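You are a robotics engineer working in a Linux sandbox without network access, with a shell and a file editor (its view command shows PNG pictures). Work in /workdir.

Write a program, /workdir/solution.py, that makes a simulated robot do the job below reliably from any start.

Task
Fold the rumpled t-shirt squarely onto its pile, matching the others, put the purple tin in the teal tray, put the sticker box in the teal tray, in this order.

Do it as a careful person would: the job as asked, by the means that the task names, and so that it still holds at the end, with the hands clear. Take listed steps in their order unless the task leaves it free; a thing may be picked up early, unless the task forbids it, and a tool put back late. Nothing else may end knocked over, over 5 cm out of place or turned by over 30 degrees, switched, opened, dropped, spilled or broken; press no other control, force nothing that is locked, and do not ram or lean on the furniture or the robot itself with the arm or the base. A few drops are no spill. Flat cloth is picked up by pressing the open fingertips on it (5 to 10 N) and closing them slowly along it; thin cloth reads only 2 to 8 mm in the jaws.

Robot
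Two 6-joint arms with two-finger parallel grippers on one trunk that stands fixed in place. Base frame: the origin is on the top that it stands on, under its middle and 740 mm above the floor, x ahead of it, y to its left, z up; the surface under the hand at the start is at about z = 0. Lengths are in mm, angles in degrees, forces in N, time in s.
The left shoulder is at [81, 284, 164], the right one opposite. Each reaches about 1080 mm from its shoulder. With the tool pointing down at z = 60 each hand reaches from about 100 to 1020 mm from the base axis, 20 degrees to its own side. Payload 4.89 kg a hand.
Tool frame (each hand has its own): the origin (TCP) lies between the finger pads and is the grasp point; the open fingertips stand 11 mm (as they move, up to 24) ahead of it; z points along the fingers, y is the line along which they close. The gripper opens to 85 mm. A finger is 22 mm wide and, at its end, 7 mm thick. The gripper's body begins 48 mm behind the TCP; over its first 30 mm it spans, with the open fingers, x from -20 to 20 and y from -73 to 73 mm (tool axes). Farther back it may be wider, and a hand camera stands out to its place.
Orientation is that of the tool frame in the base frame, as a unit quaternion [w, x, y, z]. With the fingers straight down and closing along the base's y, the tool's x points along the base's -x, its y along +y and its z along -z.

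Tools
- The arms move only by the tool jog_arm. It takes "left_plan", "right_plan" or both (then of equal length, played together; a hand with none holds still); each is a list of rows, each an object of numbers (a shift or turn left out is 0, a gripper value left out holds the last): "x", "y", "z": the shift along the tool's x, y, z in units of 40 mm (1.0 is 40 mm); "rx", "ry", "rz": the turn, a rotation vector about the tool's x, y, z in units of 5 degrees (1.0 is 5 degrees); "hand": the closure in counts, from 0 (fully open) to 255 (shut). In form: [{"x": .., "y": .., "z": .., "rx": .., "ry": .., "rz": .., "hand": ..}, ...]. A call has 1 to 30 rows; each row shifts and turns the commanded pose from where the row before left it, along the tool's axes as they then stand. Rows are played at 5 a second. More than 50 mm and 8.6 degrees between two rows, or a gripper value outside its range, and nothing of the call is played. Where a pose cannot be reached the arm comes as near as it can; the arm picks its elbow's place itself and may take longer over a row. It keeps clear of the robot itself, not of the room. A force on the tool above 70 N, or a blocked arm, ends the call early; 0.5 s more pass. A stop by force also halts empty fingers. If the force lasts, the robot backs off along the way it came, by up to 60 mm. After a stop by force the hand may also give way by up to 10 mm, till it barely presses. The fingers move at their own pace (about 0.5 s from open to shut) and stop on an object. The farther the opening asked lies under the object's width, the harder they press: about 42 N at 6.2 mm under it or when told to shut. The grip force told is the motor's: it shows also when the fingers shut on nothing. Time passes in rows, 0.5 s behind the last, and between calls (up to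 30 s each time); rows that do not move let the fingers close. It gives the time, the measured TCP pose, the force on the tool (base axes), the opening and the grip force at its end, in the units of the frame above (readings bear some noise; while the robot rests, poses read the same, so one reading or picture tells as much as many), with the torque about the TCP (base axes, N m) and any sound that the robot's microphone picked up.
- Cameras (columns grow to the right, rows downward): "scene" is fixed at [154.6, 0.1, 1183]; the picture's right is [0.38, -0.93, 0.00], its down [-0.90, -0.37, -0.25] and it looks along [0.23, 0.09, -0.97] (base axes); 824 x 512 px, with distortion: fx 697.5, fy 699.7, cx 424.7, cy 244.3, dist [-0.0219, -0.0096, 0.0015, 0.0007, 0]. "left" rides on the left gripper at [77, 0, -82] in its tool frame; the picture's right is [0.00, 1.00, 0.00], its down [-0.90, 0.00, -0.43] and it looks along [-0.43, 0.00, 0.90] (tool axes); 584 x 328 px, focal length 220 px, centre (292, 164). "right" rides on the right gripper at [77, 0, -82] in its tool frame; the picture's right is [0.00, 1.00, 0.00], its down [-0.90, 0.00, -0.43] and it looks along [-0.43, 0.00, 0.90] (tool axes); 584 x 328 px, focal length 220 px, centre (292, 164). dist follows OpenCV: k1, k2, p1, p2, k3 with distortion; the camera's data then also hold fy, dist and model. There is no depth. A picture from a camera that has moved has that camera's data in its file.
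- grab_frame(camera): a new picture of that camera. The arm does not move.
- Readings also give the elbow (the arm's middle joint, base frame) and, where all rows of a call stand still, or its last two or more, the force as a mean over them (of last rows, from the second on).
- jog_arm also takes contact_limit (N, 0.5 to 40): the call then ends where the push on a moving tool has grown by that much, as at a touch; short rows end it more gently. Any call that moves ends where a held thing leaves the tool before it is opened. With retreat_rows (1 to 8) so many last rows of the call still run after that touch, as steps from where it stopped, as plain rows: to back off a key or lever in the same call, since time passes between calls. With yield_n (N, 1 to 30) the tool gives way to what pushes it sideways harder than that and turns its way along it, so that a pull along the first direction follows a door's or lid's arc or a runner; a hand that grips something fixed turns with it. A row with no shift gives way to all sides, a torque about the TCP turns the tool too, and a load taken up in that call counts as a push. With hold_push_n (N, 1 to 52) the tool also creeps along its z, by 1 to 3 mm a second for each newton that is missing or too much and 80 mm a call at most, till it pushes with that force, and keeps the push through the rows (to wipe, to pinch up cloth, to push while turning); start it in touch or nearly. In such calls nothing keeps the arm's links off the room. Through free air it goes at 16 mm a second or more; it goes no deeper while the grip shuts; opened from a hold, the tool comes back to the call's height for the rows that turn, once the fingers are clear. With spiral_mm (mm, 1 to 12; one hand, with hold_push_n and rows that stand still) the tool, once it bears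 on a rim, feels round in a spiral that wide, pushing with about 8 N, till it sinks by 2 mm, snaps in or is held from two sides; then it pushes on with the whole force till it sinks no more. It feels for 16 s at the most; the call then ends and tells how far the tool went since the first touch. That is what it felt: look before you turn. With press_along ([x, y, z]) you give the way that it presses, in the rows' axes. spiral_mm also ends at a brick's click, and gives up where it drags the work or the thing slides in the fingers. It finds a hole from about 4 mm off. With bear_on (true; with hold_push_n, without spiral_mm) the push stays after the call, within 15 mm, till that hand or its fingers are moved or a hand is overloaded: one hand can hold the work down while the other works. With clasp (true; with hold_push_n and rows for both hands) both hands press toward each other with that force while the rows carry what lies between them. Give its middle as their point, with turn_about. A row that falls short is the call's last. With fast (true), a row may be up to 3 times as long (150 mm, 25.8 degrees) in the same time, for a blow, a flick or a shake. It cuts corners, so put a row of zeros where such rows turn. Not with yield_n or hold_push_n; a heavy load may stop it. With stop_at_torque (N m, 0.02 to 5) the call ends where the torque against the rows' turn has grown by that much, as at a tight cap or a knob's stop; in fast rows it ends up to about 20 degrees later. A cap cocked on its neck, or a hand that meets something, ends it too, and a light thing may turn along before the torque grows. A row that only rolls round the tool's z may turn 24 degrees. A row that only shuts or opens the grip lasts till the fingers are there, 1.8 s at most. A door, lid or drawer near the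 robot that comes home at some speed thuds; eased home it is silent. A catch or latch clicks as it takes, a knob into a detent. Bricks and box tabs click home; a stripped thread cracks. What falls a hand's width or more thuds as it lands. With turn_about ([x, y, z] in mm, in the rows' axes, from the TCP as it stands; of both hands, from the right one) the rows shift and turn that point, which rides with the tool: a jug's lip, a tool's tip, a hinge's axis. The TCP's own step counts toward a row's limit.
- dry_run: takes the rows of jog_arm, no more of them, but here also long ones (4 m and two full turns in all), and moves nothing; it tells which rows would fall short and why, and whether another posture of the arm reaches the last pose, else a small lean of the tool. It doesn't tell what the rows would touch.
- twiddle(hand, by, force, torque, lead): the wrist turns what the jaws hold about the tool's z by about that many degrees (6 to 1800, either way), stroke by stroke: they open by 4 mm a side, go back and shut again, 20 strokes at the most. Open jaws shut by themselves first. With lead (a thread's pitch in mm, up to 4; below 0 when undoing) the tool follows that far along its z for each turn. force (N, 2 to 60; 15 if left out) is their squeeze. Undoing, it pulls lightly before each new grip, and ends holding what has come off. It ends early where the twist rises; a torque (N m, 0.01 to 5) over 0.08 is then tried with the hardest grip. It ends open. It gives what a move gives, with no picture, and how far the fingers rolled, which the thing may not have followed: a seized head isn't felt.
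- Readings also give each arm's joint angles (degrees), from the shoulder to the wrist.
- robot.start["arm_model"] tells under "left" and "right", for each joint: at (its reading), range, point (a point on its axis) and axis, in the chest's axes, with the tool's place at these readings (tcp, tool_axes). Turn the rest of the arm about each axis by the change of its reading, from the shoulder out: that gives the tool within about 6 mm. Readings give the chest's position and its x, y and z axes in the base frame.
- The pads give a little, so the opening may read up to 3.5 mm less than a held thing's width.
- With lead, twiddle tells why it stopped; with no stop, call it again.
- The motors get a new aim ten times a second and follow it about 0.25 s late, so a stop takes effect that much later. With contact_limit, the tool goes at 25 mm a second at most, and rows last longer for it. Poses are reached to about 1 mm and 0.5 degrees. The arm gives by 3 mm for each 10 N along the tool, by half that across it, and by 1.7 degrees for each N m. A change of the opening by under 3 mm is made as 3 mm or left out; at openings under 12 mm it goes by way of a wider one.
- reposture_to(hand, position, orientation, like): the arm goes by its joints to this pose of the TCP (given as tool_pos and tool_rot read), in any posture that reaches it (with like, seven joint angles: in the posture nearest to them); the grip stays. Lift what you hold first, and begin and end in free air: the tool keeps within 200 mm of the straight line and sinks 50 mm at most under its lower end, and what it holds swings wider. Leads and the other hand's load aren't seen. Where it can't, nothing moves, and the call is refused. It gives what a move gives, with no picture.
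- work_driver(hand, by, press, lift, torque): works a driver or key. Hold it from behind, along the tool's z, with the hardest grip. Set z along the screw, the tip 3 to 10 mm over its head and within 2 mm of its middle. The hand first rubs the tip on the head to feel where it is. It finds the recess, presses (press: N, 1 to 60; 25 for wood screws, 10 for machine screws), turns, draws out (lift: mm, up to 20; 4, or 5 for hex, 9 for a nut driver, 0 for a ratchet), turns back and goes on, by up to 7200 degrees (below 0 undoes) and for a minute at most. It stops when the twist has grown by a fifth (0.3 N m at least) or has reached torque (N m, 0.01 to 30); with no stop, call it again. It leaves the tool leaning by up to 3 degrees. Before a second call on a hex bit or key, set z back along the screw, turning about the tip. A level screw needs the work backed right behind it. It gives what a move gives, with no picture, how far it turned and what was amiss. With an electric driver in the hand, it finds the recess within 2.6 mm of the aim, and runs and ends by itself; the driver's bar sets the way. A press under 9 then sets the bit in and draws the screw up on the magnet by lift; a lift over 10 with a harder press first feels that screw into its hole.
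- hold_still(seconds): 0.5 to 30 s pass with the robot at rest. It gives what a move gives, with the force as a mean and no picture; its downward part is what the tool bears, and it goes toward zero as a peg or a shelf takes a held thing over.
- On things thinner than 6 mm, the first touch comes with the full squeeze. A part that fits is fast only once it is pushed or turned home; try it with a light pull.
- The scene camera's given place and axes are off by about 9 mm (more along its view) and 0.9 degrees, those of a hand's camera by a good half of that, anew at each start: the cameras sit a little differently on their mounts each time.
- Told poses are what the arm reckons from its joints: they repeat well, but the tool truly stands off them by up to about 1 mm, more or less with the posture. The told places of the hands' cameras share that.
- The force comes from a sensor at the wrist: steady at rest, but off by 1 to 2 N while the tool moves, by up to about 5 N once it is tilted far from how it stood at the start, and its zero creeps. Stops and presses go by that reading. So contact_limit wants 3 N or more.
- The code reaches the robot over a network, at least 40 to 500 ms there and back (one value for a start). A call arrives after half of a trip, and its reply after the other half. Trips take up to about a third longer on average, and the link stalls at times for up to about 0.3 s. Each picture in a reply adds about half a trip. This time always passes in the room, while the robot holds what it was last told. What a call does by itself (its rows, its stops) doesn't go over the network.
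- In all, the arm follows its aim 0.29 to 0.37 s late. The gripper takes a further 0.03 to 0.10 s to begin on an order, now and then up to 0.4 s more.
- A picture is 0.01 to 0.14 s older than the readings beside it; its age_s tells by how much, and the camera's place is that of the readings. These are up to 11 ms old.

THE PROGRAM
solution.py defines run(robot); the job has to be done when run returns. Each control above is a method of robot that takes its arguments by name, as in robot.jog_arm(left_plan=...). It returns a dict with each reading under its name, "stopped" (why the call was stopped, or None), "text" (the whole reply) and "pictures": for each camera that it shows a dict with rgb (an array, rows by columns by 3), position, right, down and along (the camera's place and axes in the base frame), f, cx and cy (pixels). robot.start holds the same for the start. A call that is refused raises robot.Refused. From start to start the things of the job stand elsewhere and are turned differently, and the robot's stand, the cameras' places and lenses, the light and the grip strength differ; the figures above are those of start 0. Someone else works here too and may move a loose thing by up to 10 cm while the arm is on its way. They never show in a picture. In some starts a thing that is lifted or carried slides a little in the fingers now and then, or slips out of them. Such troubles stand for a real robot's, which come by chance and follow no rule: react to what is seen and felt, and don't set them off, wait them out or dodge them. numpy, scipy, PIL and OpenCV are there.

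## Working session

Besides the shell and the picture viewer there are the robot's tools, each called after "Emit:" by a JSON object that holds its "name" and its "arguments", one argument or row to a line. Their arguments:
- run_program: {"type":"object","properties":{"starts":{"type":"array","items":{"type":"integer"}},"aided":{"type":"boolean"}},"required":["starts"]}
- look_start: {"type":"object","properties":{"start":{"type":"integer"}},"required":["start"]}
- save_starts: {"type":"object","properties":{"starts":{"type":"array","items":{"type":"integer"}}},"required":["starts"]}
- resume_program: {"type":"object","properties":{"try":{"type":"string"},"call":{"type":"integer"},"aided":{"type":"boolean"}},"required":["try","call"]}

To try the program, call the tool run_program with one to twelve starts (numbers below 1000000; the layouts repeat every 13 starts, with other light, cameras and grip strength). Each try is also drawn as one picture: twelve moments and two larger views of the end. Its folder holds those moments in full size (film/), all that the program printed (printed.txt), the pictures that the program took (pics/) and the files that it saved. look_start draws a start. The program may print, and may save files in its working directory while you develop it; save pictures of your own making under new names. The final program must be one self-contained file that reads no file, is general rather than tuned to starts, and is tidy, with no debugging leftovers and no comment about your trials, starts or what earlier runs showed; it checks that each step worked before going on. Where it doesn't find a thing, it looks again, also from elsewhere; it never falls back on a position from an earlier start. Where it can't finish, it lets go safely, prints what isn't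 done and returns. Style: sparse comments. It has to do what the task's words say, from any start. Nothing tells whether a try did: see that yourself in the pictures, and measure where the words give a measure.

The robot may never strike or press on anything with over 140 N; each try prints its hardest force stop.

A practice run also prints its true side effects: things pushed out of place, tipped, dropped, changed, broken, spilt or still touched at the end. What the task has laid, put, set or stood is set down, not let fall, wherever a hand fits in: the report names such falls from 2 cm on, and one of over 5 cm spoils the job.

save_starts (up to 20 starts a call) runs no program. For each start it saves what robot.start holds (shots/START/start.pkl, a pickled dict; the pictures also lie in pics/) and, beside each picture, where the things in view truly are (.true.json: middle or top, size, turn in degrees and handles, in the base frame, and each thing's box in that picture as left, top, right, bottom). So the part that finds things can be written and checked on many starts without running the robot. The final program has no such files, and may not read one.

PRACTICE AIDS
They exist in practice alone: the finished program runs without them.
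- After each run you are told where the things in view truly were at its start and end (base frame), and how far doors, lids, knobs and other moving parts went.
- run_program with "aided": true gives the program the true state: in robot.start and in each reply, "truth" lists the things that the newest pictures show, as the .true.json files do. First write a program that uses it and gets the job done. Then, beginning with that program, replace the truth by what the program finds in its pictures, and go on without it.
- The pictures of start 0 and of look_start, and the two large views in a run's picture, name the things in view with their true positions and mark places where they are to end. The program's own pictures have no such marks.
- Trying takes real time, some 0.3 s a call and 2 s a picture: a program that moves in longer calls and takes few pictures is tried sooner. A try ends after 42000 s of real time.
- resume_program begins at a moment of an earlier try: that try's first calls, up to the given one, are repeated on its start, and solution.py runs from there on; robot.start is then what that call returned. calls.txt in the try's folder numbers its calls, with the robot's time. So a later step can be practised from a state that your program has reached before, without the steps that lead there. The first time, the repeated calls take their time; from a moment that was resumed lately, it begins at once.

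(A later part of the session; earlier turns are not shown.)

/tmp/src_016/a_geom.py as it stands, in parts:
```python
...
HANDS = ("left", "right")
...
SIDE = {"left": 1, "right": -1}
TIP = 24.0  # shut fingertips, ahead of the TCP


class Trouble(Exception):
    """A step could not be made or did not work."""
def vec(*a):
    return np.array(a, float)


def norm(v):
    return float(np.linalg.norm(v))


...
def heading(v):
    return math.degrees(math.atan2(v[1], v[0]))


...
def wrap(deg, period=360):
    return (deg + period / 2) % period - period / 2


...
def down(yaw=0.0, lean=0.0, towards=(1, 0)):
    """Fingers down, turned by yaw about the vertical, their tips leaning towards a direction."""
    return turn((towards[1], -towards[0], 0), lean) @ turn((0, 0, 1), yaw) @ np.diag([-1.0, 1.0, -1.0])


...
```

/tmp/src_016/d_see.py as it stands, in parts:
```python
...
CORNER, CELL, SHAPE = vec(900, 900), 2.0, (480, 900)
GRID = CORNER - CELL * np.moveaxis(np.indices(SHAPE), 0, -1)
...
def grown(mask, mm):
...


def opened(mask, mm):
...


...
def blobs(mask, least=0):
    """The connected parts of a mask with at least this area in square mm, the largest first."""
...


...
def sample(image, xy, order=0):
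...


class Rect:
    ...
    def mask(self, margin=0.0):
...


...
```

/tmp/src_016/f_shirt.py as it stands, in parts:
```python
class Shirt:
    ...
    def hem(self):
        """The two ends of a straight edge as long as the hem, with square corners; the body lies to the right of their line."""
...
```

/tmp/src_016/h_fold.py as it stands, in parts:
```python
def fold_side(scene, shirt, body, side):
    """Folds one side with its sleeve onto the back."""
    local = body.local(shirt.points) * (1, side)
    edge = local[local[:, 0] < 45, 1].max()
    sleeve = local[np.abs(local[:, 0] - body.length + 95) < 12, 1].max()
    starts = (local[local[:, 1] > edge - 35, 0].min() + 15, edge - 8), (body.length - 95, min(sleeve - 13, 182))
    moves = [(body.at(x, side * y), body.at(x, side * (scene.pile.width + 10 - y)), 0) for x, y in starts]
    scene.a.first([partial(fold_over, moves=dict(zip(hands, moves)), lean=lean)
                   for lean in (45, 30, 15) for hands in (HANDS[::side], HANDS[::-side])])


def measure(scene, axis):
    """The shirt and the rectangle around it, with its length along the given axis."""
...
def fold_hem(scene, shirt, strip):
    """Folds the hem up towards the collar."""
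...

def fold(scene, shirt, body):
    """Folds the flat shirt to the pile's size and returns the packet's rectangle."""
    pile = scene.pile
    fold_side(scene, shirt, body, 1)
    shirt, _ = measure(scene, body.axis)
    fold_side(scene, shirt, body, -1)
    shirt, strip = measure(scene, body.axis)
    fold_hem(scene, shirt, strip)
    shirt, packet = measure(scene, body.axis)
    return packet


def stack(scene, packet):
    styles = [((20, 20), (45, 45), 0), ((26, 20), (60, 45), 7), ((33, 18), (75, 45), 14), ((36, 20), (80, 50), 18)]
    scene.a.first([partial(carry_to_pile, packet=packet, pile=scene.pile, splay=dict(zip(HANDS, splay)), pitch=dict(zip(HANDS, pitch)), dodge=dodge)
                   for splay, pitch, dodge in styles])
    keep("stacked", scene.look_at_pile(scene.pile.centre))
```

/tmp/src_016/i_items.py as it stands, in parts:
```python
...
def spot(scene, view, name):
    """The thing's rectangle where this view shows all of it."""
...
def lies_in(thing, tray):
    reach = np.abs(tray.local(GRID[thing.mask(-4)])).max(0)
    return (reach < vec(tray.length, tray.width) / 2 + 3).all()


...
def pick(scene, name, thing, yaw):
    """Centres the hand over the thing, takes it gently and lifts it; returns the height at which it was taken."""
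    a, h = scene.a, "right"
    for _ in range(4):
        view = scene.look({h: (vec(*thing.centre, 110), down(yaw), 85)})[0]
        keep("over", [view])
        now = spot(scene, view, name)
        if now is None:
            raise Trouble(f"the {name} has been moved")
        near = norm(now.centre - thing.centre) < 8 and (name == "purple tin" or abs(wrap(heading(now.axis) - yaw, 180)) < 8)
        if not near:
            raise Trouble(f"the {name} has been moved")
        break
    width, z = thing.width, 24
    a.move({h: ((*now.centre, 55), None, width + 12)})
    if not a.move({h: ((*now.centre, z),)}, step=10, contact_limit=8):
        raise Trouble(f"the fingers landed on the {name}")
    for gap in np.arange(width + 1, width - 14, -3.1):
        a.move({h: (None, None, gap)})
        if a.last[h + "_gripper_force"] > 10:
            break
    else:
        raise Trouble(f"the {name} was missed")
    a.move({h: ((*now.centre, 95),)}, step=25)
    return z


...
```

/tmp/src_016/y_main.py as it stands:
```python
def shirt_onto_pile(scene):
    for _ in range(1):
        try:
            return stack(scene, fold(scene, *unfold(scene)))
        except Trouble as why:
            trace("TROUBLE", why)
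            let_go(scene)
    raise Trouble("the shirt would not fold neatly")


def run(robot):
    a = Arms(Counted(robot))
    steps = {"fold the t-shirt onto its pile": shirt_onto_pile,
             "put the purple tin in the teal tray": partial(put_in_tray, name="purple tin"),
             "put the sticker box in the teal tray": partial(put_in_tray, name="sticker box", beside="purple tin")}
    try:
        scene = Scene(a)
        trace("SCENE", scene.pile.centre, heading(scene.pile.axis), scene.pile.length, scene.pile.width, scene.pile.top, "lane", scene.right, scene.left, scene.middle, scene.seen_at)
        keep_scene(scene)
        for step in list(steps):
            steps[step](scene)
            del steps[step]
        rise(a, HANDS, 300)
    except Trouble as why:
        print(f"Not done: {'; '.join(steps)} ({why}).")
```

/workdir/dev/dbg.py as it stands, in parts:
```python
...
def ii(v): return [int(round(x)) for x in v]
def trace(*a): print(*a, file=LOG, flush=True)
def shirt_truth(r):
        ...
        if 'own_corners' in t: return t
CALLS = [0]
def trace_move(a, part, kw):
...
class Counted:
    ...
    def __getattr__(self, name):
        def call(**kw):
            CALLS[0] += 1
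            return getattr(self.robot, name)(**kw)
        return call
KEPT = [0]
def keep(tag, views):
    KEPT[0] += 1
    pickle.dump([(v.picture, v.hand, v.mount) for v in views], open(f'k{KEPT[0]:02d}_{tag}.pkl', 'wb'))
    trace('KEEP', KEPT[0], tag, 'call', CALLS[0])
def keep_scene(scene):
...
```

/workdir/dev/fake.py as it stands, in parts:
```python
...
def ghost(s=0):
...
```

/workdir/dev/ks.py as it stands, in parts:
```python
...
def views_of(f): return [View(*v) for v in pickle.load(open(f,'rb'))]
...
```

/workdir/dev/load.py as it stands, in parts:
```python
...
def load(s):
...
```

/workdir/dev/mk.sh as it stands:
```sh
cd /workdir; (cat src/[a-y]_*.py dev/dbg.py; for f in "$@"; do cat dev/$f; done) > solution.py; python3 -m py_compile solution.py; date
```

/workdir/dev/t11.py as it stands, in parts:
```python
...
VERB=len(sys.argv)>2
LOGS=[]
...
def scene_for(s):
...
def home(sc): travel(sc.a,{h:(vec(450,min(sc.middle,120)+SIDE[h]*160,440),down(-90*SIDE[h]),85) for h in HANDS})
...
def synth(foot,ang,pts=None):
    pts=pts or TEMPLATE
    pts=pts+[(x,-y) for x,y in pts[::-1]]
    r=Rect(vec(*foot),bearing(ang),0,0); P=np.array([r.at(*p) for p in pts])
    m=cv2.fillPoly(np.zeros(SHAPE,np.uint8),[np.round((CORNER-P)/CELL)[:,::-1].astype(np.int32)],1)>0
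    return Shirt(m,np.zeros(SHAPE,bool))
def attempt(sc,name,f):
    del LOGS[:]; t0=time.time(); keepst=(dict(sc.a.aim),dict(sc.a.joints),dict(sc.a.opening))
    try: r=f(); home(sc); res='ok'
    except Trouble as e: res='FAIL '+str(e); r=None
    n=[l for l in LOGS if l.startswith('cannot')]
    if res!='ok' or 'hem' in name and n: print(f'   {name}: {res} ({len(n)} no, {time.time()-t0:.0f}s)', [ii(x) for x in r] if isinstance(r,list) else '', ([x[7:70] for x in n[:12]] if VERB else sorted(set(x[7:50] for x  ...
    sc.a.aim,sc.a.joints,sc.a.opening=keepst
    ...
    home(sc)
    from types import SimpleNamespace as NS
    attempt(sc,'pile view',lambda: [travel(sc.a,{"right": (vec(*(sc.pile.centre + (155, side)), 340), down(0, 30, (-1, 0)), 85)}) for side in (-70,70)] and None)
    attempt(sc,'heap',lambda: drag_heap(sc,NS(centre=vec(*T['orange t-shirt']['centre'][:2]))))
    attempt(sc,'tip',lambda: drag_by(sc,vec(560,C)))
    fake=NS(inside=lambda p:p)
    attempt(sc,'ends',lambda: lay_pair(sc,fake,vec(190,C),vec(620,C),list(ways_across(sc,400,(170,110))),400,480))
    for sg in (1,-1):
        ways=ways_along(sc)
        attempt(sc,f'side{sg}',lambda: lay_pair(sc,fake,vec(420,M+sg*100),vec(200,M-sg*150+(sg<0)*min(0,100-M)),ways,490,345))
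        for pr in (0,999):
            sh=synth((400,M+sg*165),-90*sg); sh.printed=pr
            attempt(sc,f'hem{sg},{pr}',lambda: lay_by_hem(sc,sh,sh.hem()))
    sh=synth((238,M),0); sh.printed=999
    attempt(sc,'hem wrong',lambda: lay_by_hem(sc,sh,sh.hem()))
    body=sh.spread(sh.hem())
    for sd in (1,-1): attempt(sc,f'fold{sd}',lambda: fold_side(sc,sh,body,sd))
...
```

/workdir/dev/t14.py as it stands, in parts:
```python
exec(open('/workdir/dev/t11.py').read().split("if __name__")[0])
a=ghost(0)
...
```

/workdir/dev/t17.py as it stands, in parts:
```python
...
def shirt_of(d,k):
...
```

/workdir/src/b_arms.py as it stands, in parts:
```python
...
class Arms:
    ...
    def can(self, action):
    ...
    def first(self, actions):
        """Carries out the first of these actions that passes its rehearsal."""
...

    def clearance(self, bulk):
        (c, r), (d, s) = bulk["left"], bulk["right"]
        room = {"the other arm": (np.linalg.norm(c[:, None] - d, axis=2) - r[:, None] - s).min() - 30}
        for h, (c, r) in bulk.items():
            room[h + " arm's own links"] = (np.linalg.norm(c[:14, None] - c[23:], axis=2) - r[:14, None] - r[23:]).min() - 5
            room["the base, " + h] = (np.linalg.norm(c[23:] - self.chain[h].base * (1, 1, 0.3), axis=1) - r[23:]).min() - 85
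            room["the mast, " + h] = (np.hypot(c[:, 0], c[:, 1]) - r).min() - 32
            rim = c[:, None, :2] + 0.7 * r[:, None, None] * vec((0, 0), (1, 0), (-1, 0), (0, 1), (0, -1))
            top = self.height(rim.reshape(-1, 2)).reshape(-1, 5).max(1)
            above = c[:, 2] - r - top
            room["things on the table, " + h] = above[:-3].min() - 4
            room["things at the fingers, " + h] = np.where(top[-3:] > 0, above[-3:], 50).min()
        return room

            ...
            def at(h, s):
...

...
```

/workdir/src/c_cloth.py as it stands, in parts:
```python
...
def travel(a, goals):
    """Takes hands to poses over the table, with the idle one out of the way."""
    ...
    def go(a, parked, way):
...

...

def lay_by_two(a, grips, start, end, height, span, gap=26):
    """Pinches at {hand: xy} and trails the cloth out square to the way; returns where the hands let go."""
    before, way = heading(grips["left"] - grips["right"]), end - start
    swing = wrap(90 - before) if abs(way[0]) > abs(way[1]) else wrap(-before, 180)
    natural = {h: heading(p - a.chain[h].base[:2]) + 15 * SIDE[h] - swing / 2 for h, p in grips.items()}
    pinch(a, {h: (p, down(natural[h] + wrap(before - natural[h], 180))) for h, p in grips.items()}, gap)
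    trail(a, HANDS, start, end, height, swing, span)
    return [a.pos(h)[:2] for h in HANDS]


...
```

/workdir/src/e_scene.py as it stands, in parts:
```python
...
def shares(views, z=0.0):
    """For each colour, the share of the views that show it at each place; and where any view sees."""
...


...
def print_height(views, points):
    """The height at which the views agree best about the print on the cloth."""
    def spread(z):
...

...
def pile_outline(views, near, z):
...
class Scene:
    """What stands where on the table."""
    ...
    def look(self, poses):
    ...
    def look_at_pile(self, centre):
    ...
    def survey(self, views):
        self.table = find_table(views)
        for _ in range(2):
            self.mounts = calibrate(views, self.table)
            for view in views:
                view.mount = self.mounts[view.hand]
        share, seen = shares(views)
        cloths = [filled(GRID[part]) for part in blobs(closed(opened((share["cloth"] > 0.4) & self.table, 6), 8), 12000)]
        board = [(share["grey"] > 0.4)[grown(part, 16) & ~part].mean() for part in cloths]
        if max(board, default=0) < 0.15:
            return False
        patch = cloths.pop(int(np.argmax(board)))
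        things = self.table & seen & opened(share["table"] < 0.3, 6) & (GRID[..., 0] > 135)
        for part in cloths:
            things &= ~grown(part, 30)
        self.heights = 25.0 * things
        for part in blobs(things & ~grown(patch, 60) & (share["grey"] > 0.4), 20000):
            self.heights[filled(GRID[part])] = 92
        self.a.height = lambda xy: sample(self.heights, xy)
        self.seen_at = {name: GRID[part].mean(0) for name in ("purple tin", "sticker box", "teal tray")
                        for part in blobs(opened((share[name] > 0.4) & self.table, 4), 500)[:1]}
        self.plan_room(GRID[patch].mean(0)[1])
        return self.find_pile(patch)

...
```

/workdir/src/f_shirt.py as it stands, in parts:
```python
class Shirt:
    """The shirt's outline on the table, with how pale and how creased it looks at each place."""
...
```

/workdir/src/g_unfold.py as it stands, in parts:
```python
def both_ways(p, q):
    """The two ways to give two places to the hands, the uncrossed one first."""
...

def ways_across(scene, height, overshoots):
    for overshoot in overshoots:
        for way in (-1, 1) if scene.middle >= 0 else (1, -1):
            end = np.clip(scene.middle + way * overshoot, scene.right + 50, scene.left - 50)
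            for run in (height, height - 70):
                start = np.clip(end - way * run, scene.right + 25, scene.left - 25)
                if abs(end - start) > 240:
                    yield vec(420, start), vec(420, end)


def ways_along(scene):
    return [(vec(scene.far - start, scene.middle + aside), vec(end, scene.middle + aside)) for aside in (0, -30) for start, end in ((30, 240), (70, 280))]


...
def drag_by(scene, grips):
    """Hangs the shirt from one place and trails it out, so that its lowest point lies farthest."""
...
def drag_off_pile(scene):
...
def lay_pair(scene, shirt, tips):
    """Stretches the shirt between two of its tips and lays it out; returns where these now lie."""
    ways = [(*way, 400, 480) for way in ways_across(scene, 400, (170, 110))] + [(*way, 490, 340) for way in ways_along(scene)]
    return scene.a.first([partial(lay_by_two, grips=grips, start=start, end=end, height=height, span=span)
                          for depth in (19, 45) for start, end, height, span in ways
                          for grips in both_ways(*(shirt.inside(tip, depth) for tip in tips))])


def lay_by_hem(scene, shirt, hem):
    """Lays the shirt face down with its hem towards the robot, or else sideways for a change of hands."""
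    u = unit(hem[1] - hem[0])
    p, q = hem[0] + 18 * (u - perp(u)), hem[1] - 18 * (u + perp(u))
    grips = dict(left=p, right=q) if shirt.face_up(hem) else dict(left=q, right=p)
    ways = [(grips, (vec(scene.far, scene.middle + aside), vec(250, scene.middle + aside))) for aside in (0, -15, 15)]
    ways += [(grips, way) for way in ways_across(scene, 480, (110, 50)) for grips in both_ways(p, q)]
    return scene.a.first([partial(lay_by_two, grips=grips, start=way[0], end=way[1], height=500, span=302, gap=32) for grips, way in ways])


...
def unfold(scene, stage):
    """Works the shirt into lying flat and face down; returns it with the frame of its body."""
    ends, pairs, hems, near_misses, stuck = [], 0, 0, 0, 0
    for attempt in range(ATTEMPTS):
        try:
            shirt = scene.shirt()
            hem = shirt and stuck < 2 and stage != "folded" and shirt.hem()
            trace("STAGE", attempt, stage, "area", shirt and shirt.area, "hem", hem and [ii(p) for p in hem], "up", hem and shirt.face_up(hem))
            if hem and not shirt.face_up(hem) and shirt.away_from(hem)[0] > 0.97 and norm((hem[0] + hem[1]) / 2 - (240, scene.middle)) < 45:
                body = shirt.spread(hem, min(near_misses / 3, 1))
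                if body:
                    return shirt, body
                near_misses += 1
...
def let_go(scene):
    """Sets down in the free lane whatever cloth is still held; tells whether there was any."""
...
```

```bash
cd /workdir; python3 - <<'EOF'
def sub(f, a, b):
    s=open(f).read(); assert s.count(a)==1, (f,a,s.count(a)); open(f,'w').write(s.replace(a,b))
f='src/h_fold.py'
sub(f,"scene.pile.width + 10 - y","scene.pile.width + 7 - y")
s=open(f).read()
s=s[:s.index('def fold(')]+'''def fold(scene, shirt, body):
    """Folds the flat shirt to the pile's size and returns the packet's rectangle."""
    pile = scene.pile
    fold_side(scene, shirt, body, 1)
    shirt, _ = measure(scene, body.axis)
    fold_side(scene, shirt, body, -1)
    shirt, strip = measure(scene, body.axis)
    if not -18 < strip.width - pile.width < 16 or shirt.area < 0.88 * strip.length * strip.width:
        raise Trouble("the sides are not folded squarely")
    fold_hem(scene, shirt, strip)
    shirt, packet = measure(scene, body.axis)
    if packet.width - pile.width > 16 or not -14 < packet.length - pile.length < 20 or shirt.area < 0.85 * packet.length * packet.width:
        raise Trouble("the hem is not folded squarely")
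    return packet


def stack(scene, packet):
    styles = [((20, 20), (45, 45), 0), ((26, 20), (60, 45), 7), ((33, 18), (75, 45), 14), ((36, 20), (80, 50), 18)]
    scene.a.first([partial(carry_to_pile, packet=packet, pile=scene.pile, splay=dict(zip(HANDS, splay)), pitch=dict(zip(HANDS, pitch)), dodge=dodge)
                   for splay, pitch, dodge in styles])


def check_pile(scene):
    """The shirt has to lie face up on the pile, even with its edges and with nothing sticking out."""
    pile = scene.pile
    views = scene.look_at_pile(pile.centre)
    keep("stacked", views)
    parts = blobs(pile_outline(views, pile.mask(80) & scene.table, pile.top + 16), 25000)
    logos = blobs(opened(pile.mask(-15) & (shares(views, pile.top + 22)[0]["cloth"] < 0.4), 3), 2000)
    if not parts or not logos or print_height(views, GRID[grown(logos[0], 10)]) < pile.top + 6:
        raise Trouble("the shirt does not lie face up on the pile")
    local, aside = pile.local(GRID[parts[0]]), pile.local(GRID[logos[0]].mean(0))[1]
    over = np.array([local.max(0), -local.min(0)]) - vec(pile.length, pile.width) / 2
    rows = np.abs(local[:, 0]) < pile.length / 2 - 25
    bulge = [(side * local[:, 1]).max() - 2 * (side * local[rows & (side * local[:, 1] > 0), 1]).mean() for side in (1, -1)]
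    trace("PILE over [[far, left], [near, right]]", over.round().tolist(), "bulge", ii(bulge), "aside", round(aside), "logo", logos[0].sum() * 4, pile.local(GRID[logos[0]].mean(0)), "top", print_height(views, GRID[grown(logos[0], 10)]) - pile.top)
    if over.max() > 21 or over.sum(0).max() > 25 or max(bulge) > 14 or abs(aside) > 20:
        raise Trouble("the shirt does not lie squarely on the pile")
'''
open(f,'w').write(s)
sub('src/g_unfold.py',"    for attempt in range(ATTEMPTS):\n        try:","    for attempt in itertools.takewhile(lambda _: scene.a.last[\"clock\"] < PATIENCE, itertools.count()):\n        try:")
sub('src/a_geom.py',"TIP = 24.0  # shut fingertips, ahead of the TCP\n","TIP = 24.0  # shut fingertips, ahead of the TCP\nPATIENCE = 430  # seconds to spend on the shirt\n")
f='src/y_main.py'
s=open(f).read()
s='''def shirt_onto_pile(scene):
    stage = "heap"
    while True:
        shirt, body = unfold(scene, stage)
        try:
            stack(scene, fold(scene, shirt, body))
            check_pile(scene)
            break
        except Trouble as why:
            trace("TROUBLE", why)
            let_go(scene)
            stage = "folded"
    scene.heights[scene.heights <= 25] = 0
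    scene.heights[scene.pile.mask(10)] = scene.pile.top + 35


'''+s[s.index('def run('):]
open(f,'w').write(s)
f='src/i_items.py'
s=open(f).read()
a=s.index("    for _ in range(4):\n        view = scene.look"); b=s.index("    width, z = thing.width, 24")
s=s[:a]+'''    view = scene.look({h: (vec(*thing.centre, 110), down(yaw), 85)})[0]
    keep("over", [view])
    now = spot(scene, view, name)
    if not now or norm(now.centre - thing.centre) > 8 or name != "purple tin" and abs(wrap(heading(now.axis) - yaw, 180)) > 8:
        raise Trouble(f"the {name} has been moved")
'''+s[b:]
s=s.replace("GRID[thing.mask(-4)]","GRID[thing.mask(-7)]")
open(f,'w').write(s)
sub('dev/dbg.py',"    trace('KEEP', KEPT[0], tag, 'call', CALLS[0])","    trace('KEEP', KEPT[0], tag, 'call', CALLS[0], 't', LAST[0].get('clock'), shirt_truth(LAST[0]) if tag in ('shirt', 'stacked') else '')")
sub('dev/dbg.py',"            return getattr(self.robot, name)(**kw)","            r = getattr(self.robot, name)(**kw)\n            LAST[0] = {**LAST[0], **r}\n            return r")
sub('dev/dbg.py',"CALLS = [0]","CALLS, LAST = [0], [{}]")
EOF
cat > dev/t18.py <<'EOF'
exec(open('/workdir/dev/ks.py').read().split("if __name__")[0])
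for f in sys.argv[1:]:
    d=f.rsplit('/',1)[0]; sc=Scene.__new__(Scene); vars(sc).update(pickle.load(open(d+'/scene.pkl','rb'))); sc.pile=Rect(**sc.pile)
    sc.look_at_pile=lambda c: views_of(f)
    try: check_pile(sc); print(f,'ok')
    except Trouble as e: print(f,e)
EOF
python3 dev/t18.py runs/016_start5[39]/k10_stacked.pkl runs/016_start53/k01_pile.pkl
python3 - <<'EOF'
s=open('/workdir/dev/t11.py').read()
s=s.replace("    return Shirt(m,np.zeros(SHAPE,bool))","    from types import SimpleNamespace as NS\n    return Shirt(m,np.zeros(SHAPE,bool),[NS(seen=np.ones(SHAPE,bool),tint=np.zeros((*SHAPE,2)),light=np.zeros(SHAPE))])")
s=s.replace("drag_by(sc,vec(560,C)))","drag_by(sc,[vec(560,C)]))\n    attempt(sc,'tip near',lambda: drag_by(sc,[vec(190,C)]))\n    attempt(sc,'off pile',lambda: drag_off_pile(sc))")
s=s.replace("inside=lambda p:p)","inside=lambda p,d:p)")
s=s.replace("lay_pair(sc,fake,vec(190,C),vec(620,C),list(ways_across(sc,400,(170,110))),400,480))","lay_pair(sc,fake,[vec(200,C),vec(620,C)]))")
s=s.replace("""        attempt(sc,f'side{sg}',lambda: lay_pair(sc,fake,vec(420,M+sg*100),vec(200,M-sg*150+(sg<0)*min(0,100-M)),ways,490,345))
""","""        for x in (200,650): attempt(sc,f'side{sg},{x}',lambda: lay_pair(sc,fake,[vec(420,M+sg*140),vec(x,np.clip(M-sg*150,sc.right+50,sc.left-50))]))
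""")
s=s.replace("sh.printed=pr","sh.face_up=lambda hem: pr").replace("sh.printed=999","sh.face_up=lambda hem: True")
s=s.replace("    body=sh.spread(sh.hem())","    attempt(sc,'sleeves',lambda: lay_pair(sc,sh,[vec(560,M+190),vec(560,M-190)]))\n    sh.face_up=lambda hem: False\n    attempt(sc,'hem again',lambda: lay_by_hem(sc,sh,sh.hem()))\n    body=sh.spread(sh.hem(),0)")
s=s.replace("if res!='ok' or 'hem' in name and n:","if res!='ok' or n and VERB or len(n)>3 or 'hem again' in name:")
open('/workdir/dev/t11.py','w').write(s)
EOF
(timeout 560 python3 dev/t11.py 26,27,29,32,33,35 > /tmp/o1 2>&1 &  timeout 560 python3 dev/t11.py 28,31,34,36,37,38 > /tmp/o2 2>&1; wait); cat /tmp/o1 /tmp/o2 | cut -c1-220
```

```text
PILE over [[far, left], [near, right]] [[28.0, 6.0], [-18.0, 10.0]] bulge [5, 10] aside 4 logo 8812 [41.4  4.4] top 34.0
runs/016_start53/k10_stacked.pkl the shirt does not lie squarely on the pile
PILE over [[far, left], [near, right]] [[22.0, 22.0], [-9.0, 19.0]] bulge [11, 7] aside -4 logo 5688 [15.6 -4.5] top 34.0
runs/016_start59/k10_stacked.pkl the shirt does not lie squarely on the pile
runs/016_start53/k01_pile.pkl the shirt does not lie face up on the pile
26 0 lane -178.0 412.0 middle 2.0 2.0 {'purple tin': [600, -253], 'sticker box': [595, -360], 'teal tray': [483, -275]}
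   side1,200: ok (66 no, 6s) [[660, 112], [180, 112]] 
   side-1,650: ok (66 no, 6s) [[660, 112], [180, 112]] 
   hem wrong: ok (52 no, 5s) [[571, 112], [269, 112]] 
   sleeves: ok (66 no, 8s) [[660, 112], [180, 112]] 
   hem again: ok (0 no, 1s) [[250, 153], [250, -149]] 
27 1 lane -132.0 374.0 middle 48.0 48.0 {'purple tin': [585, -267], 'sticker box': [574, -360], 'teal tray': [481, -311]}
   side1,200: ok (88 no, 8s) [[240, 218], [240, -122]] 
   side-1,650: ok (88 no, 10s) [[240, 223], [240, -127]] 
   hem wrong: ok (52 no, 4s) [[571, 158], [269, 158]] 
   hem again: ok (0 no, 1s) [[250, 199], [250, -103]] 
29 3 lane -102.0 360.0 middle 78.0 78.0 {'purple tin': [603, -262], 'sticker box': [591, -366], 'teal tray': [485, -290]}
   side1,200: ok (88 no, 7s) [[242, 247], [240, -92]] 
   side-1,650: ok (88 no, 10s) [[242, 251], [240, -97]] 
   hem wrong: ok (52 no, 5s) [[571, 188], [269, 188]] 
   sleeves: ok (88 no, 10s) [[242, 247], [240, -92]] 
   hem again: ok (0 no, 1s) [[250, 229], [250, -73]] 
32 6 lane -426.0 148.0 middle -117.0 -117.0 {'purple tin': [585, -453], 'sticker box': [608, -554], 'teal tray': [483, -521]}
   side1,650: ok (88 no, 6s) [[240, 58], [244, -289]] 
   side-1,200: ok (88 no, 7s) [[240, 55], [244, -286]] 
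   hem wrong: ok (30 no, 3s) [[571, -6], [269, -8]] 
   hem again: ok (0 no, 1s) [[249, 34], [253, -266]] 
   stack: FAIL no way to reach it (4 no, 1s)  ['too near the other arm at [ 181. -475.  305', 'too near the other arm at [ 198. -466.  317', 'too near the other arm at [ 257. -402.  328', 'too near things at the fingers,
33 7 lane -426.0 160.0 middle -105.0 -105.0 {'purple tin': [614, -447], 'sticker box': [582, -563], 'teal tray': [482, -532]}
   side1,650: ok (88 no, 9s) [[240, 70], [243, -277]] 
   side-1,200: ok (88 no, 9s) [[240, 67], [243, -274]] 
   hem wrong: ok (30 no, 3s) [[571, 5], [269, 5]] 
   hem again: ok (0 no, 1s) [[250, 46], [252, -255]] 
35 9 lane -40.0 408.0 middle 140.0 140.0 {'purple tin': [608, -188], 'sticker box': [601, -313], 'teal tray': [480, -173]}
   side1,200: ok (88 no, 7s) [[245, 307], [240, -30]] 
   side1,650: ok (11 no, 2s) [[180, 10], [660, 10]] 
   hem1,0: ok (30 no, 4s) [[269, 29], [571, 31]] 
   side-1,200: ok (11 no, 2s) [[180, 11], [660, 9]] 
   side-1,650: ok (88 no, 9s) [[246, 312], [240, -35]] 
   hem wrong: ok (52 no, 5s) [[571, 249], [269, 251]] 
   sleeves: ok (11 no, 2s) [[180, 10], [660, 10]] 
   hem again: ok (0 no, 0s) [[254, 289], [249, -11]] 
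28 2 lane -162.0 406.0 middle 18.0 18.0 {'purple tin': [595, -187], 'sticker box': [586, -303], 'teal tray': [481, -269]}
   side1,200: ok (66 no, 8s) [[660, 128], [180, 128]] 
   side-1,650: ok (66 no, 8s) [[660, 128], [180, 128]] 
   hem wrong: ok (52 no, 4s) [[571, 128], [269, 128]] 
   sleeves: ok (66 no, 7s) [[660, 128], [180, 128]] 
   hem again: ok (0 no, 1s) [[250, 169], [250, -133]] 
   fold-1: FAIL no way to reach it (6 no, 1s)  ['too near things at the fingers, left at [ 5', 'too near things at the fingers, right at [ ']
31 5 lane -118.0 350.0 middle 62.0 62.0 {'purple tin': [617, -246], 'sticker box': [592, -343], 'teal tray': [477, -313]}
   side1,200: ok (88 no, 8s) [[241, 231], [240, -108]] 
   side-1,650: ok (88 no, 7s) [[241, 236], [240, -113]] 
   hem wrong: ok (52 no, 4s) [[571, 172], [269, 172]] 
   sleeves: ok (88 no, 6s) [[241, 231], [240, -108]] 
   hem again: ok (0 no, 1s) [[250, 213], [250, -89]] 
34 8 lane -174.0 426.0 middle 6.0 6.0 {'purple tin': [582, -224], 'sticker box': [580, -311], 'teal tray': [484, -266]}
   side1,200: ok (66 no, 5s) [[660, 116], [180, 116]] 
   side-1,650: ok (66 no, 8s) [[660, 116], [180, 116]] 
   hem wrong: ok (52 no, 6s) [[571, 116], [269, 116]] 
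   sleeves: ok (66 no, 8s) [[660, 116], [180, 116]] 
   hem again: ok (0 no, 1s) [[250, 157], [250, -145]] 
36 10 lane -164.0 330.0 middle 16.0 16.0 {'purple tin': [590, -235], 'sticker box': [602, -351], 'teal tray': [475, -314]}
   side1,200: ok (66 no, 7s) [[660, 126], [180, 126]] 
   side-1,650: ok (66 no, 6s) [[660, 126], [180, 126]] 
   hem wrong: ok (52 no, 4s) [[571, 126], [269, 126]] 
   hem again: ok (0 no, 1s) [[250, 167], [250, -135]] 
37 11 lane -134.0 410.0 middle 46.0 46.0 {'purple tin': [579, -201], 'sticker box': [607, -318], 'teal tray': [477, -282]}
   side1,200: ok (88 no, 8s) [[240, 216], [240, -124]] 
   side-1,650: ok (88 no, 10s) [[240, 221], [240, -129]] 
   hem wrong: ok (52 no, 6s) [[571, 156], [269, 156]] 
   sleeves: ok (88 no, 10s) [[240, 216], [240, -124]] 
   hem again: ok (0 no, 1s) [[250, 197], [250, -105]] 
38 12 lane -132.0 404.0 middle 48.0 48.0 {'purple tin': [588, -226], 'sticker box': [557, -353], 'teal tray': [455, -326]}
   side1,200: ok (88 no, 8s) [[240, 218], [240, -122]] 
   side-1,650: ok (88 no, 8s) [[240, 223], [240, -127]] 
   hem wrong: ok (52 no, 4s) [[571, 158], [269, 158]] 
   hem again: ok (0 no, 1s) [[250, 199], [250, -103]] 
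```

```bash
cd /workdir; python3 - <<'EOF'
def sub(f, a, b):
    s=open(f).read(); assert s.count(a)==1, (f,a,s.count(a)); open(f,'w').write(s.replace(a,b))
sub('src/b_arms.py',"above[-3:], 50).min()","above[-3:], 50).min() + 7")
sub('src/e_scene.py',"self.heights = 25.0 * things","self.heights = LOW * things")
sub('src/y_main.py',"scene.heights <= 25","scene.heights <= LOW")
sub('src/a_geom.py',"PATIENCE =","LOW = 30.0  # the height allowed for the tray and the small things\nPATIENCE =")
sub('src/h_fold.py','''    starts = (local[local[:, 1] > edge - 35, 0].min() + 15, edge - 8), (body.length - 95, min(sleeve - 13, 182))
    moves = [(body.at(x, side * y), body.at(x, side * (scene.pile.width + 7 - y)), 0) for x, y in starts]
    scene.a.first([partial(fold_over, moves=dict(zip(hands, moves)), lean=lean)
                   for lean in (45, 30, 15) for hands in (HANDS[::side], HANDS[::-side])])
''','''    corner = local[local[:, 1] > edge - 35, 0].min() + 15, edge - 8

    def moves(hands, out):
        starts = corner, (body.length - 95, min(sleeve - 13, out))
        return {h: (body.at(x, side * y), body.at(x, side * (scene.pile.width + 7 - y)), 0) for h, (x, y) in zip(hands, starts)}

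    scene.a.first([partial(fold_over, moves=moves(hands, out), lean=lean)
                   for out in (182, 165, 150, 135) for lean in (45, 30, 15) for hands in (HANDS[::side], HANDS[::-side])])
''')
EOF
cat > dev/t19.py <<'EOF'
exec(open('/workdir/dev/t11.py').read().split("if __name__")[0])
sc,T=scene_for(int(sys.argv[1])); M=sc.middle; home(sc); a=sc.a
print(sc.right,sc.left,M)
for tips in ([vec(420,M+140),vec(200,M-120)],[vec(560,M+190),vec(560,M-190)]):
  for w in ways_across(sc,400,(170,110)):
    for g in both_ways(*tips):
        del LOGS[:]
        ok=a.can(partial(lay_by_two,grips=g,start=w[0],end=w[1],height=400,span=480))
        print([ii(p) for p in w],{h[0]:ii(p) for h,p in g.items()},ok,LOGS[-1:] if not ok else '')
EOF
python3 dev/t19.py 27
```

```text
-132.0 374.0 48.0
[[420, 318], [420, -82]] {'l': [420, 188], 'r': [200, -72]} False ['cannot too near the other arm at [561. 299. 400.]']
[[420, 318], [420, -82]] {'l': [200, -72], 'r': [420, 188]} False ['cannot no way to reach it']
[[420, 248], [420, -82]] {'l': [420, 188], 'r': [200, -72]} False ['cannot too near the other arm at [580. 248. 400.]']
[[420, 248], [420, -82]] {'l': [200, -72], 'r': [420, 188]} False ['cannot no way to reach it']
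[[420, -107], [420, 218]] {'l': [420, 188], 'r': [200, -72]} False ['cannot too near the other arm at [660. 178.  52.]']
[[420, -107], [420, 218]] {'l': [200, -72], 'r': [420, 188]} False ['cannot no way to reach it']
[[420, -107], [420, 218]] {'l': [420, 188], 'r': [200, -72]} False ['cannot too near the other arm at [660. 178.  52.]']
[[420, -107], [420, 218]] {'l': [200, -72], 'r': [420, 188]} False ['cannot no way to reach it']
[[420, 338], [420, -62]] {'l': [420, 188], 'r': [200, -72]} False ['cannot too near the other arm at [561. 317. 400.]']
[[420, 338], [420, -62]] {'l': [200, -72], 'r': [420, 188]} False ['cannot no way to reach it']
[[420, 268], [420, -62]] {'l': [420, 188], 'r': [200, -72]} False ['cannot too near the other arm at [580. 268. 400.]']
[[420, 268], [420, -62]] {'l': [200, -72], 'r': [420, 188]} False ['cannot no way to reach it']
[[420, -107], [420, 158]] {'l': [420, 188], 'r': [200, -72]} False ['cannot too near the other arm at [660. 158.  34.]']
[[420, -107], [420, 158]] {'l': [200, -72], 'r': [420, 188]} False ['cannot no way to reach it']
[[420, -107], [420, 158]] {'l': [420, 188], 'r': [200, -72]} False ['cannot too near the other arm at [660. 158.  34.]']
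[[420, -107], [420, 158]] {'l': [200, -72], 'r': [420, 188]} False ['cannot no way to reach it']
[[420, 318], [420, -82]] {'l': [560, 238], 'r': [560, -142]} False ['cannot too near the other arm at [612. 319. 400.]']
[[420, 318], [420, -82]] {'l': [560, -142], 'r': [560, 238]} False ['cannot no way to reach it']
[[420, 248], [420, -82]] {'l': [560, 238], 'r': [560, -142]} False ['cannot too near the other arm at [606. 253. 400.]']
[[420, 248], [420, -82]] {'l': [560, -142], 'r': [560, 238]} False ['cannot no way to reach it']
[[420, -107], [420, 218]] {'l': [560, 238], 'r': [560, -142]} False ['cannot too near the other arm at [660. 178.  52.]']
[[420, -107], [420, 218]] {'l': [560, -142], 'r': [560, 238]} False ['cannot no way to reach it']
[[420, -107], [420, 218]] {'l': [560, 238], 'r': [560, -142]} False ['cannot too near the other arm at [660. 178.  52.]']
[[420, -107], [420, 218]] {'l': [560, -142], 'r': [560, 238]} False ['cannot no way to reach it']
[[420, 338], [420, -62]] {'l': [560, 238], 'r': [560, -142]} False ['cannot too near the other arm at [614. 336. 400.]']
[[420, 338], [420, -62]] {'l': [560, -142], 'r': [560, 238]} False ['cannot no way to reach it']
[[420, 268], [420, -62]] {'l': [560, 238], 'r': [560, -142]} False ['cannot too near the other arm at [606. 272. 400.]']
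[[420, 268], [420, -62]] {'l': [560, -142], 'r': [560, 238]} False ['cannot no way to reach it']
[[420, -107], [420, 158]] {'l': [560, 238], 'r': [560, -142]} False ['cannot too near the other arm at [660. 158.  34.]']
[[420, -107], [420, 158]] {'l': [560, -142], 'r': [560, 238]} False ['cannot no way to reach it']
[[420, -107], [420, 158]] {'l': [560, 238], 'r': [560, -142]} False ['cannot too near the other arm at [660. 158.  34.]']
[[420, -107], [420, 158]] {'l': [560, -142], 'r': [560, 238]} False ['cannot no way to reach it']
```

```bash
cd /workdir; python3 - <<'EOF'
def sub(f, a, b):
    s=open(f).read(); assert s.count(a)==1, (f,a,s.count(a)); open(f,'w').write(s.replace(a,b))
f='src/c_cloth.py'
sub(f,'''def lay_by_two(a, grips, start, end, height, span, gap=26):
    """Pinches at {hand: xy} and trails the cloth out square to the way; returns where the hands let go."""
    before, way = heading(grips["left"] - grips["right"]), end - start
    swing = wrap(90 - before) if abs(way[0]) > abs(way[1]) else wrap(-before, 180)
''','''def lay_by_two(a, grips, way, height, span, gap=26):
    """Pinches at {hand: xy} and trails the cloth out; returns where the hands let go.

    The way is a start, an end and the heading from the right hand to the left one.
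    """
    start, end, after = way
    before = heading(grips["left"] - grips["right"])
    swing = wrap(after - before)
''')
f='src/g_unfold.py'
sub(f,'''            for run in (height, height - 70):
                start = np.clip(end - way * run, scene.right + 25, scene.left - 25)
                if abs(end - start) > 240:
                    yield vec(420, start), vec(420, end)
''','''            start = np.clip(end - way * height, scene.right + 25, scene.left - 25)
            if abs(end - start) > 240:
                for after in (180, 0)[::-way]:
                    yield vec(420, start), vec(420, end), after
''')
sub(f,"vec(end, scene.middle + aside)) for aside","vec(end, scene.middle + aside), 90) for aside")
sub(f,'''    ways = [(*way, 400, 480) for way in ways_across(scene, 400, (170, 110))] + [(*way, 490, 340) for way in ways_along(scene)]
    return scene.a.first([partial(lay_by_two, grips=grips, start=start, end=end, height=height, span=span)
                          for depth in (19, 45) for start, end, height, span in ways
''','''    ways = [(way, 400, 480) for way in ways_across(scene, 400, (170, 110))] + [(way, 490, 340) for way in ways_along(scene)]
    return scene.a.first([partial(lay_by_two, grips=grips, way=way, height=height, span=span)
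                          for depth in (19, 45) for way, height, span in ways
''')
sub(f,"vec(250, scene.middle + aside)))","vec(250, scene.middle + aside), 90))")
sub(f,"start=way[0], end=way[1], height=500","way=way, height=500")
s=open('dev/t11.py').read()
s=s.replace("if res!='ok' or n and VERB or len(n)>3 or 'hem again' in name:","if res!='ok' or n and VERB or len(n)>3:")
open('dev/t11.py','w').write(s)
EOF
(timeout 560 python3 dev/t11.py 26,27,29,32,33,35 > /tmp/o1 2>&1 &  timeout 560 python3 dev/t11.py 28,31,34,36,37,38 > /tmp/o2 2>&1; wait); cat /tmp/o1 /tmp/o2 | cut -c1-220
```

```text
26 0 lane -178.0 412.0 middle 2.0 2.0 {'purple tin': [600, -253], 'sticker box': [595, -360], 'teal tray': [483, -275]}
   hem wrong: ok (30 no, 2s) [[269, -108], [571, -108]] 
27 1 lane -132.0 374.0 middle 48.0 48.0 {'purple tin': [585, -267], 'sticker box': [574, -360], 'teal tray': [481, -311]}
   hem wrong: ok (30 no, 3s) [[269, -62], [571, -62]] 
29 3 lane -102.0 360.0 middle 78.0 78.0 {'purple tin': [603, -262], 'sticker box': [591, -366], 'teal tray': [485, -290]}
   hem wrong: ok (30 no, 2s) [[269, -32], [571, -32]] 
32 6 lane -426.0 148.0 middle -117.0 -117.0 {'purple tin': [585, -453], 'sticker box': [608, -554], 'teal tray': [483, -521]}
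   hem wrong: ok (30 no, 2s) [[571, -6], [269, -8]] 
33 7 lane -426.0 160.0 middle -105.0 -105.0 {'purple tin': [614, -447], 'sticker box': [582, -563], 'teal tray': [482, -532]}
   hem wrong: ok (30 no, 4s) [[571, 5], [269, 5]] 
35 9 lane -40.0 408.0 middle 140.0 140.0 {'purple tin': [608, -188], 'sticker box': [601, -313], 'teal tray': [480, -173]}
   ends: ok (18 no, 5s) [[283, 339], [280, -60]] 
   side1,200: ok (88 no, 11s) [[245, 307], [240, -30]] 
   side1,650: ok (88 no, 8s) [[245, 307], [240, -30]] 
   hem1,0: ok (30 no, 3s) [[269, 29], [571, 31]] 
   side-1,200: ok (88 no, 9s) [[246, 307], [239, -30]] 
   side-1,650: ok (88 no, 8s) [[246, 312], [240, -35]] 
   hem wrong: ok (30 no, 4s) [[269, 31], [571, 29]] 
   sleeves: ok (88 no, 8s) [[245, 307], [240, -30]] 
28 2 lane -162.0 406.0 middle 18.0 18.0 {'purple tin': [595, -187], 'sticker box': [586, -303], 'teal tray': [481, -269]}
   hem wrong: ok (30 no, 3s) [[269, -92], [571, -92]] 
   fold-1: ok (12 no, 2s)  
31 5 lane -118.0 350.0 middle 62.0 62.0 {'purple tin': [617, -246], 'sticker box': [592, -343], 'teal tray': [477, -313]}
   hem wrong: ok (30 no, 3s) [[269, -48], [571, -48]] 
34 8 lane -174.0 426.0 middle 6.0 6.0 {'purple tin': [582, -224], 'sticker box': [580, -311], 'teal tray': [484, -266]}
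   hem wrong: ok (30 no, 3s) [[269, -104], [571, -104]] 
36 10 lane -164.0 330.0 middle 16.0 16.0 {'purple tin': [590, -235], 'sticker box': [602, -351], 'teal tray': [475, -314]}
   hem wrong: ok (30 no, 2s) [[269, -94], [571, -94]] 
37 11 lane -134.0 410.0 middle 46.0 46.0 {'purple tin': [579, -201], 'sticker box': [607, -318], 'teal tray': [477, -282]}
   hem wrong: ok (30 no, 4s) [[269, -64], [571, -64]] 
38 12 lane -132.0 404.0 middle 48.0 48.0 {'purple tin': [588, -226], 'sticker box': [557, -353], 'teal tray': [455, -326]}
   hem wrong: ok (30 no, 3s) [[269, -62], [571, -62]] 
```

```bash
cd /workdir; python3 - <<'EOF'
def sub(f, a, b):
    s=open(f).read(); assert s.count(a)==1, (f,a,s.count(a)); open(f,'w').write(s.replace(a,b))
f='src/g_unfold.py'
s=open(f).read(); a=s.index('def ways_across'); b=s.index('def ways_along')
s=s[:a]+'''def ways_across(scene, height, overshoots):
    for overshoot, way, run in itertools.product(overshoots, (-1, 1) if scene.middle >= 0 else (1, -1), (height, height - 70)):
        end = np.clip(scene.middle + way * overshoot, scene.right + 50, scene.left - 50)
        start = np.clip(end - way * run, scene.right + 25, scene.left - 25)
        if abs(end - start) > 240:
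            yield from ((vec(420, start), vec(420, end), after) for after in (180, 0)[::-way])


'''+s[b:]
open(f,'w').write(s)
EOF
(timeout 560 python3 dev/t11.py 35,29 > /tmp/o1 2>&1 &  timeout 560 python3 dev/t11.py 32,31 > /tmp/o2 2>&1; wait); cat /tmp/o1 /tmp/o2 | cut -c1-220; cat src/g_unfold.py | sed -n 1,200p | grep -n "ATTEMPTS"; cat > dev/e14.py <<'EOF'
PATIENCE = 45
EOF
sh dev/mk.sh e14.py; python3 -m pyflakes solution.py 2>/dev/null | head
```

```text
35 9 lane -40.0 408.0 middle 140.0 140.0 {'purple tin': [608, -188], 'sticker box': [601, -313], 'teal tray': [480, -173]}
   ends: ok (4 no, 1s) [[180, 10], [660, 10]] 
   side1,200: ok (22 no, 2s) [[180, 10], [660, 10]] 
   side1,650: ok (22 no, 2s) [[180, 10], [660, 10]] 
   hem1,0: ok (30 no, 2s) [[269, 29], [571, 31]] 
   side-1,200: ok (22 no, 2s) [[180, 11], [660, 9]] 
   side-1,650: ok (22 no, 2s) [[180, 10], [660, 10]] 
   hem wrong: ok (30 no, 2s) [[269, 31], [571, 29]] 
   sleeves: ok (22 no, 2s) [[180, 10], [660, 10]] 
29 3 lane -102.0 360.0 middle 78.0 78.0 {'purple tin': [603, -262], 'sticker box': [591, -366], 'teal tray': [485, -290]}
   hem wrong: ok (30 no, 3s) [[269, -32], [571, -32]] 
32 6 lane -426.0 148.0 middle -117.0 -117.0 {'purple tin': [585, -453], 'sticker box': [608, -554], 'teal tray': [483, -521]}
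   hem wrong: ok (30 no, 4s) [[571, -6], [269, -8]] 
31 5 lane -118.0 350.0 middle 62.0 62.0 {'purple tin': [617, -246], 'sticker box': [592, -343], 'teal tray': [477, -313]}
   hem wrong: ok (30 no, 3s) [[269, -48], [571, -48]] 
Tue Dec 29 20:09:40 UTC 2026
```

```bash
cd /workdir; cat > dev/t20.py <<'EOF'
exec(open('/workdir/dev/t17.py').read().split("if __name__=='__main__':\n  for")[0])
def trace(*a):
    if a[0]!='cannot': print(*a)
for s in map(int,sys.argv[1].split(',')):
    d=f'/workdir/runs/016_start{s}'; a=ghost(s%13); a.last={'clock':0}
    sc=Scene.__new__(Scene); sc.a=a; vars(sc).update(pickle.load(open(d+'/scene.pkl','rb'))); sc.pile=Rect(**sc.pile); a.height=lambda xy: sample(sc.heights,xy)
    ks=iter(int(f.split('/k')[-1][:2]) for f in sorted(glob.glob(d+'/k*_shirt.pkl')))
    def look():
        travel(a,{h:(vec(450,min(sc.middle,120)+SIDE[h]*160,440),down(-90*SIDE[h]),85) for h in HANDS})
        k=next(ks,None)
        if k is None: a.last['clock']=1e9; return None
        return shirt_of(d,k)
    sc.shirt=look; sc.look_at_pile=lambda c: views_of(d+'/k10_stacked.pkl')
    try: shirt_onto_pile(sc)
    except Trouble as e: print(s,'END',e)
EOF
(timeout 500 python3 dev/t20.py 53,58 > /tmp/o1 2>&1 &  timeout 500 python3 dev/t20.py 59,64 > /tmp/o2 2>&1; wait); cat /tmp/o1 /tmp/o2 | cut -c1-200
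```

```text
STAGE 0 heap area 24008.0 hem None up None
STAGE 1 drawn area 29316.0 hem None up None
STAGE 2 hung area 45452.0 hem None up None
STAGE 3 laid area 112096.0 hem [[248, 220], [556, 235]] up False
STAGE 4 hemmed area 134932.0 hem [[223, -122], [233, 200]] up False
spread [228, 39] -0.6 L 432 W 322 neck 9 full 0.983 sleeves 189 creased 0.023 slack 0.0
RECT [434, -10] -2.8 446 288 0.834
RECT [435, 39] -0.0 448 180 0.93
RECT [541, 38] -0.8 227 180 0.901
PILE over [[far, left], [near, right]] [[28.0, 6.0], [-18.0, 10.0]] bulge [5, 10] aside 4 logo 8812 [41.4  4.4] top 34.0
TROUBLE the shirt does not lie squarely on the pile
STAGE 0 folded area None hem None up None
53 END the shirt would not lie flat
STAGE 0 heap area 26756.0 hem None up None
STAGE 1 drawn area 27684.0 hem None up None
STAGE 2 hung area 44168.0 hem None up None
STAGE 3 laid area 73876.0 hem None up None
STAGE 4 laid area 120916.0 hem [[542, -310], [270, -306]] up False
STAGE 5 hemmed area 110348.0 hem None up None
STAGE 6 laid area 43932.0 hem None up None
TROUBLE no way to reach it
STAGE 7 laid area 50928.0 hem None up None
STAGE 8 laid area 87712.0 hem None up None
STAGE 9 laid area None hem None up None
58 END the shirt would not lie flat
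STAGE 0 heap area 25744.0 hem None up None
STAGE 1 drawn area 29432.0 hem None up None
STAGE 2 hung area 50708.0 hem None up None
STAGE 3 laid area 113820.0 hem [[558, -236], [256, -230]] up True
STAGE 4 hemmed area 131964.0 hem [[236, -246], [248, 56]] up False
spread [242, -95] -1.6 L 408 W 303 neck 4 full 0.995 sleeves 198 creased 0.244 slack 0.0
STAGE 5 hemmed area 101884.0 hem None up None
STAGE 6 laid area 74076.0 hem None up None
STAGE 7 laid area 41320.0 hem None up None
STAGE 8 laid area None hem None up None
59 END the shirt would not lie flat
STAGE 0 heap area 28200.0 hem None up None
STAGE 1 drawn area 27692.0 hem None up None
STAGE 2 hung area 37484.0 hem None up None
STAGE 3 laid area 37504.0 hem None up None
TROUBLE no way to reach it
STAGE 4 laid area 37144.0 hem None up None
TROUBLE no way to reach it
STAGE 5 heap area 35308.0 hem False up False
STAGE 6 drawn area 45784.0 hem None up None
STAGE 7 hung area 97852.0 hem None up None
STAGE 8 laid area 40472.0 hem None up None
STAGE 9 laid area None hem None up None
64 END the shirt would not lie flat
```

Emit:
{"name": "run_program", "arguments": {
  "starts": [65],
  "aided": true
}}

```text
start 65: the program ran to its end; ended at 53 s after 38 calls; force stops 0; side effects: none; picture: runs/018_start65/film.png
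truly, at the start (base frame, mm): orange t-shirt middle [518.0, 59.0, 32.0], its own corners (two of the hem, then the upper outer ends) [[439.0, 55.0, 1.0], [511.0, 64.0, 1.0], [567.0, -39.0, 1.0], [463.0, 136.0, 1.0]], the middle of its top edge [602.0, 37.0, 5.0], 20% lying open; purple tin middle [596.0, -245.0, 9.0], turned 76.0 degrees; tee tray top [482.0, -266.0, 4.0], turned 88.0 degrees; sticker box middle [592.0, -350.0, 10.0], turned 119.0 degrees; teal tray middle [482.0, -266.0, 11.0], turned 88.0 degrees; shirt basket middle [378.0, 538.0, 45.0], turned 180.0 degrees; folded orange t-shirt middle [259.0, -294.0, 43.0], turned 96.0 degrees
truly, at the end (base frame, mm): orange t-shirt middle [370.0, 20.0, 19.0], its own corners (two of the hem, then the upper outer ends) [[354.0, -18.0, 2.0], [343.0, 23.0, 25.0], [518.0, -67.0, 8.0], [431.0, -5.0, 1.0]], the middle of its top edge [496.0, 26.0, 5.0], 26% lying open; purple tin middle [596.0, -245.0, 9.0], turned 76.0 degrees; tee tray top [482.0, -266.0, 4.0], turned 88.0 degrees; sticker box middle [592.0, -350.0, 10.0], turned 119.0 degrees; folded orange t-shirt middle [257.0, -289.0, 22.0], turned 93.0 degrees; folded orange t-shirt middle [259.0, -294.0, 43.0], turned 96.0 degrees; shirt board middle [260.0, -289.0, 6.0], turned 95.0 degrees; teal tray middle [482.0, -266.0, 11.0], turned 88.0 degrees
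Not done: fold the t-shirt onto its pile; put the purple tin in the teal tray; put the sticker box in the teal tray (the shirt would not lie flat).
```

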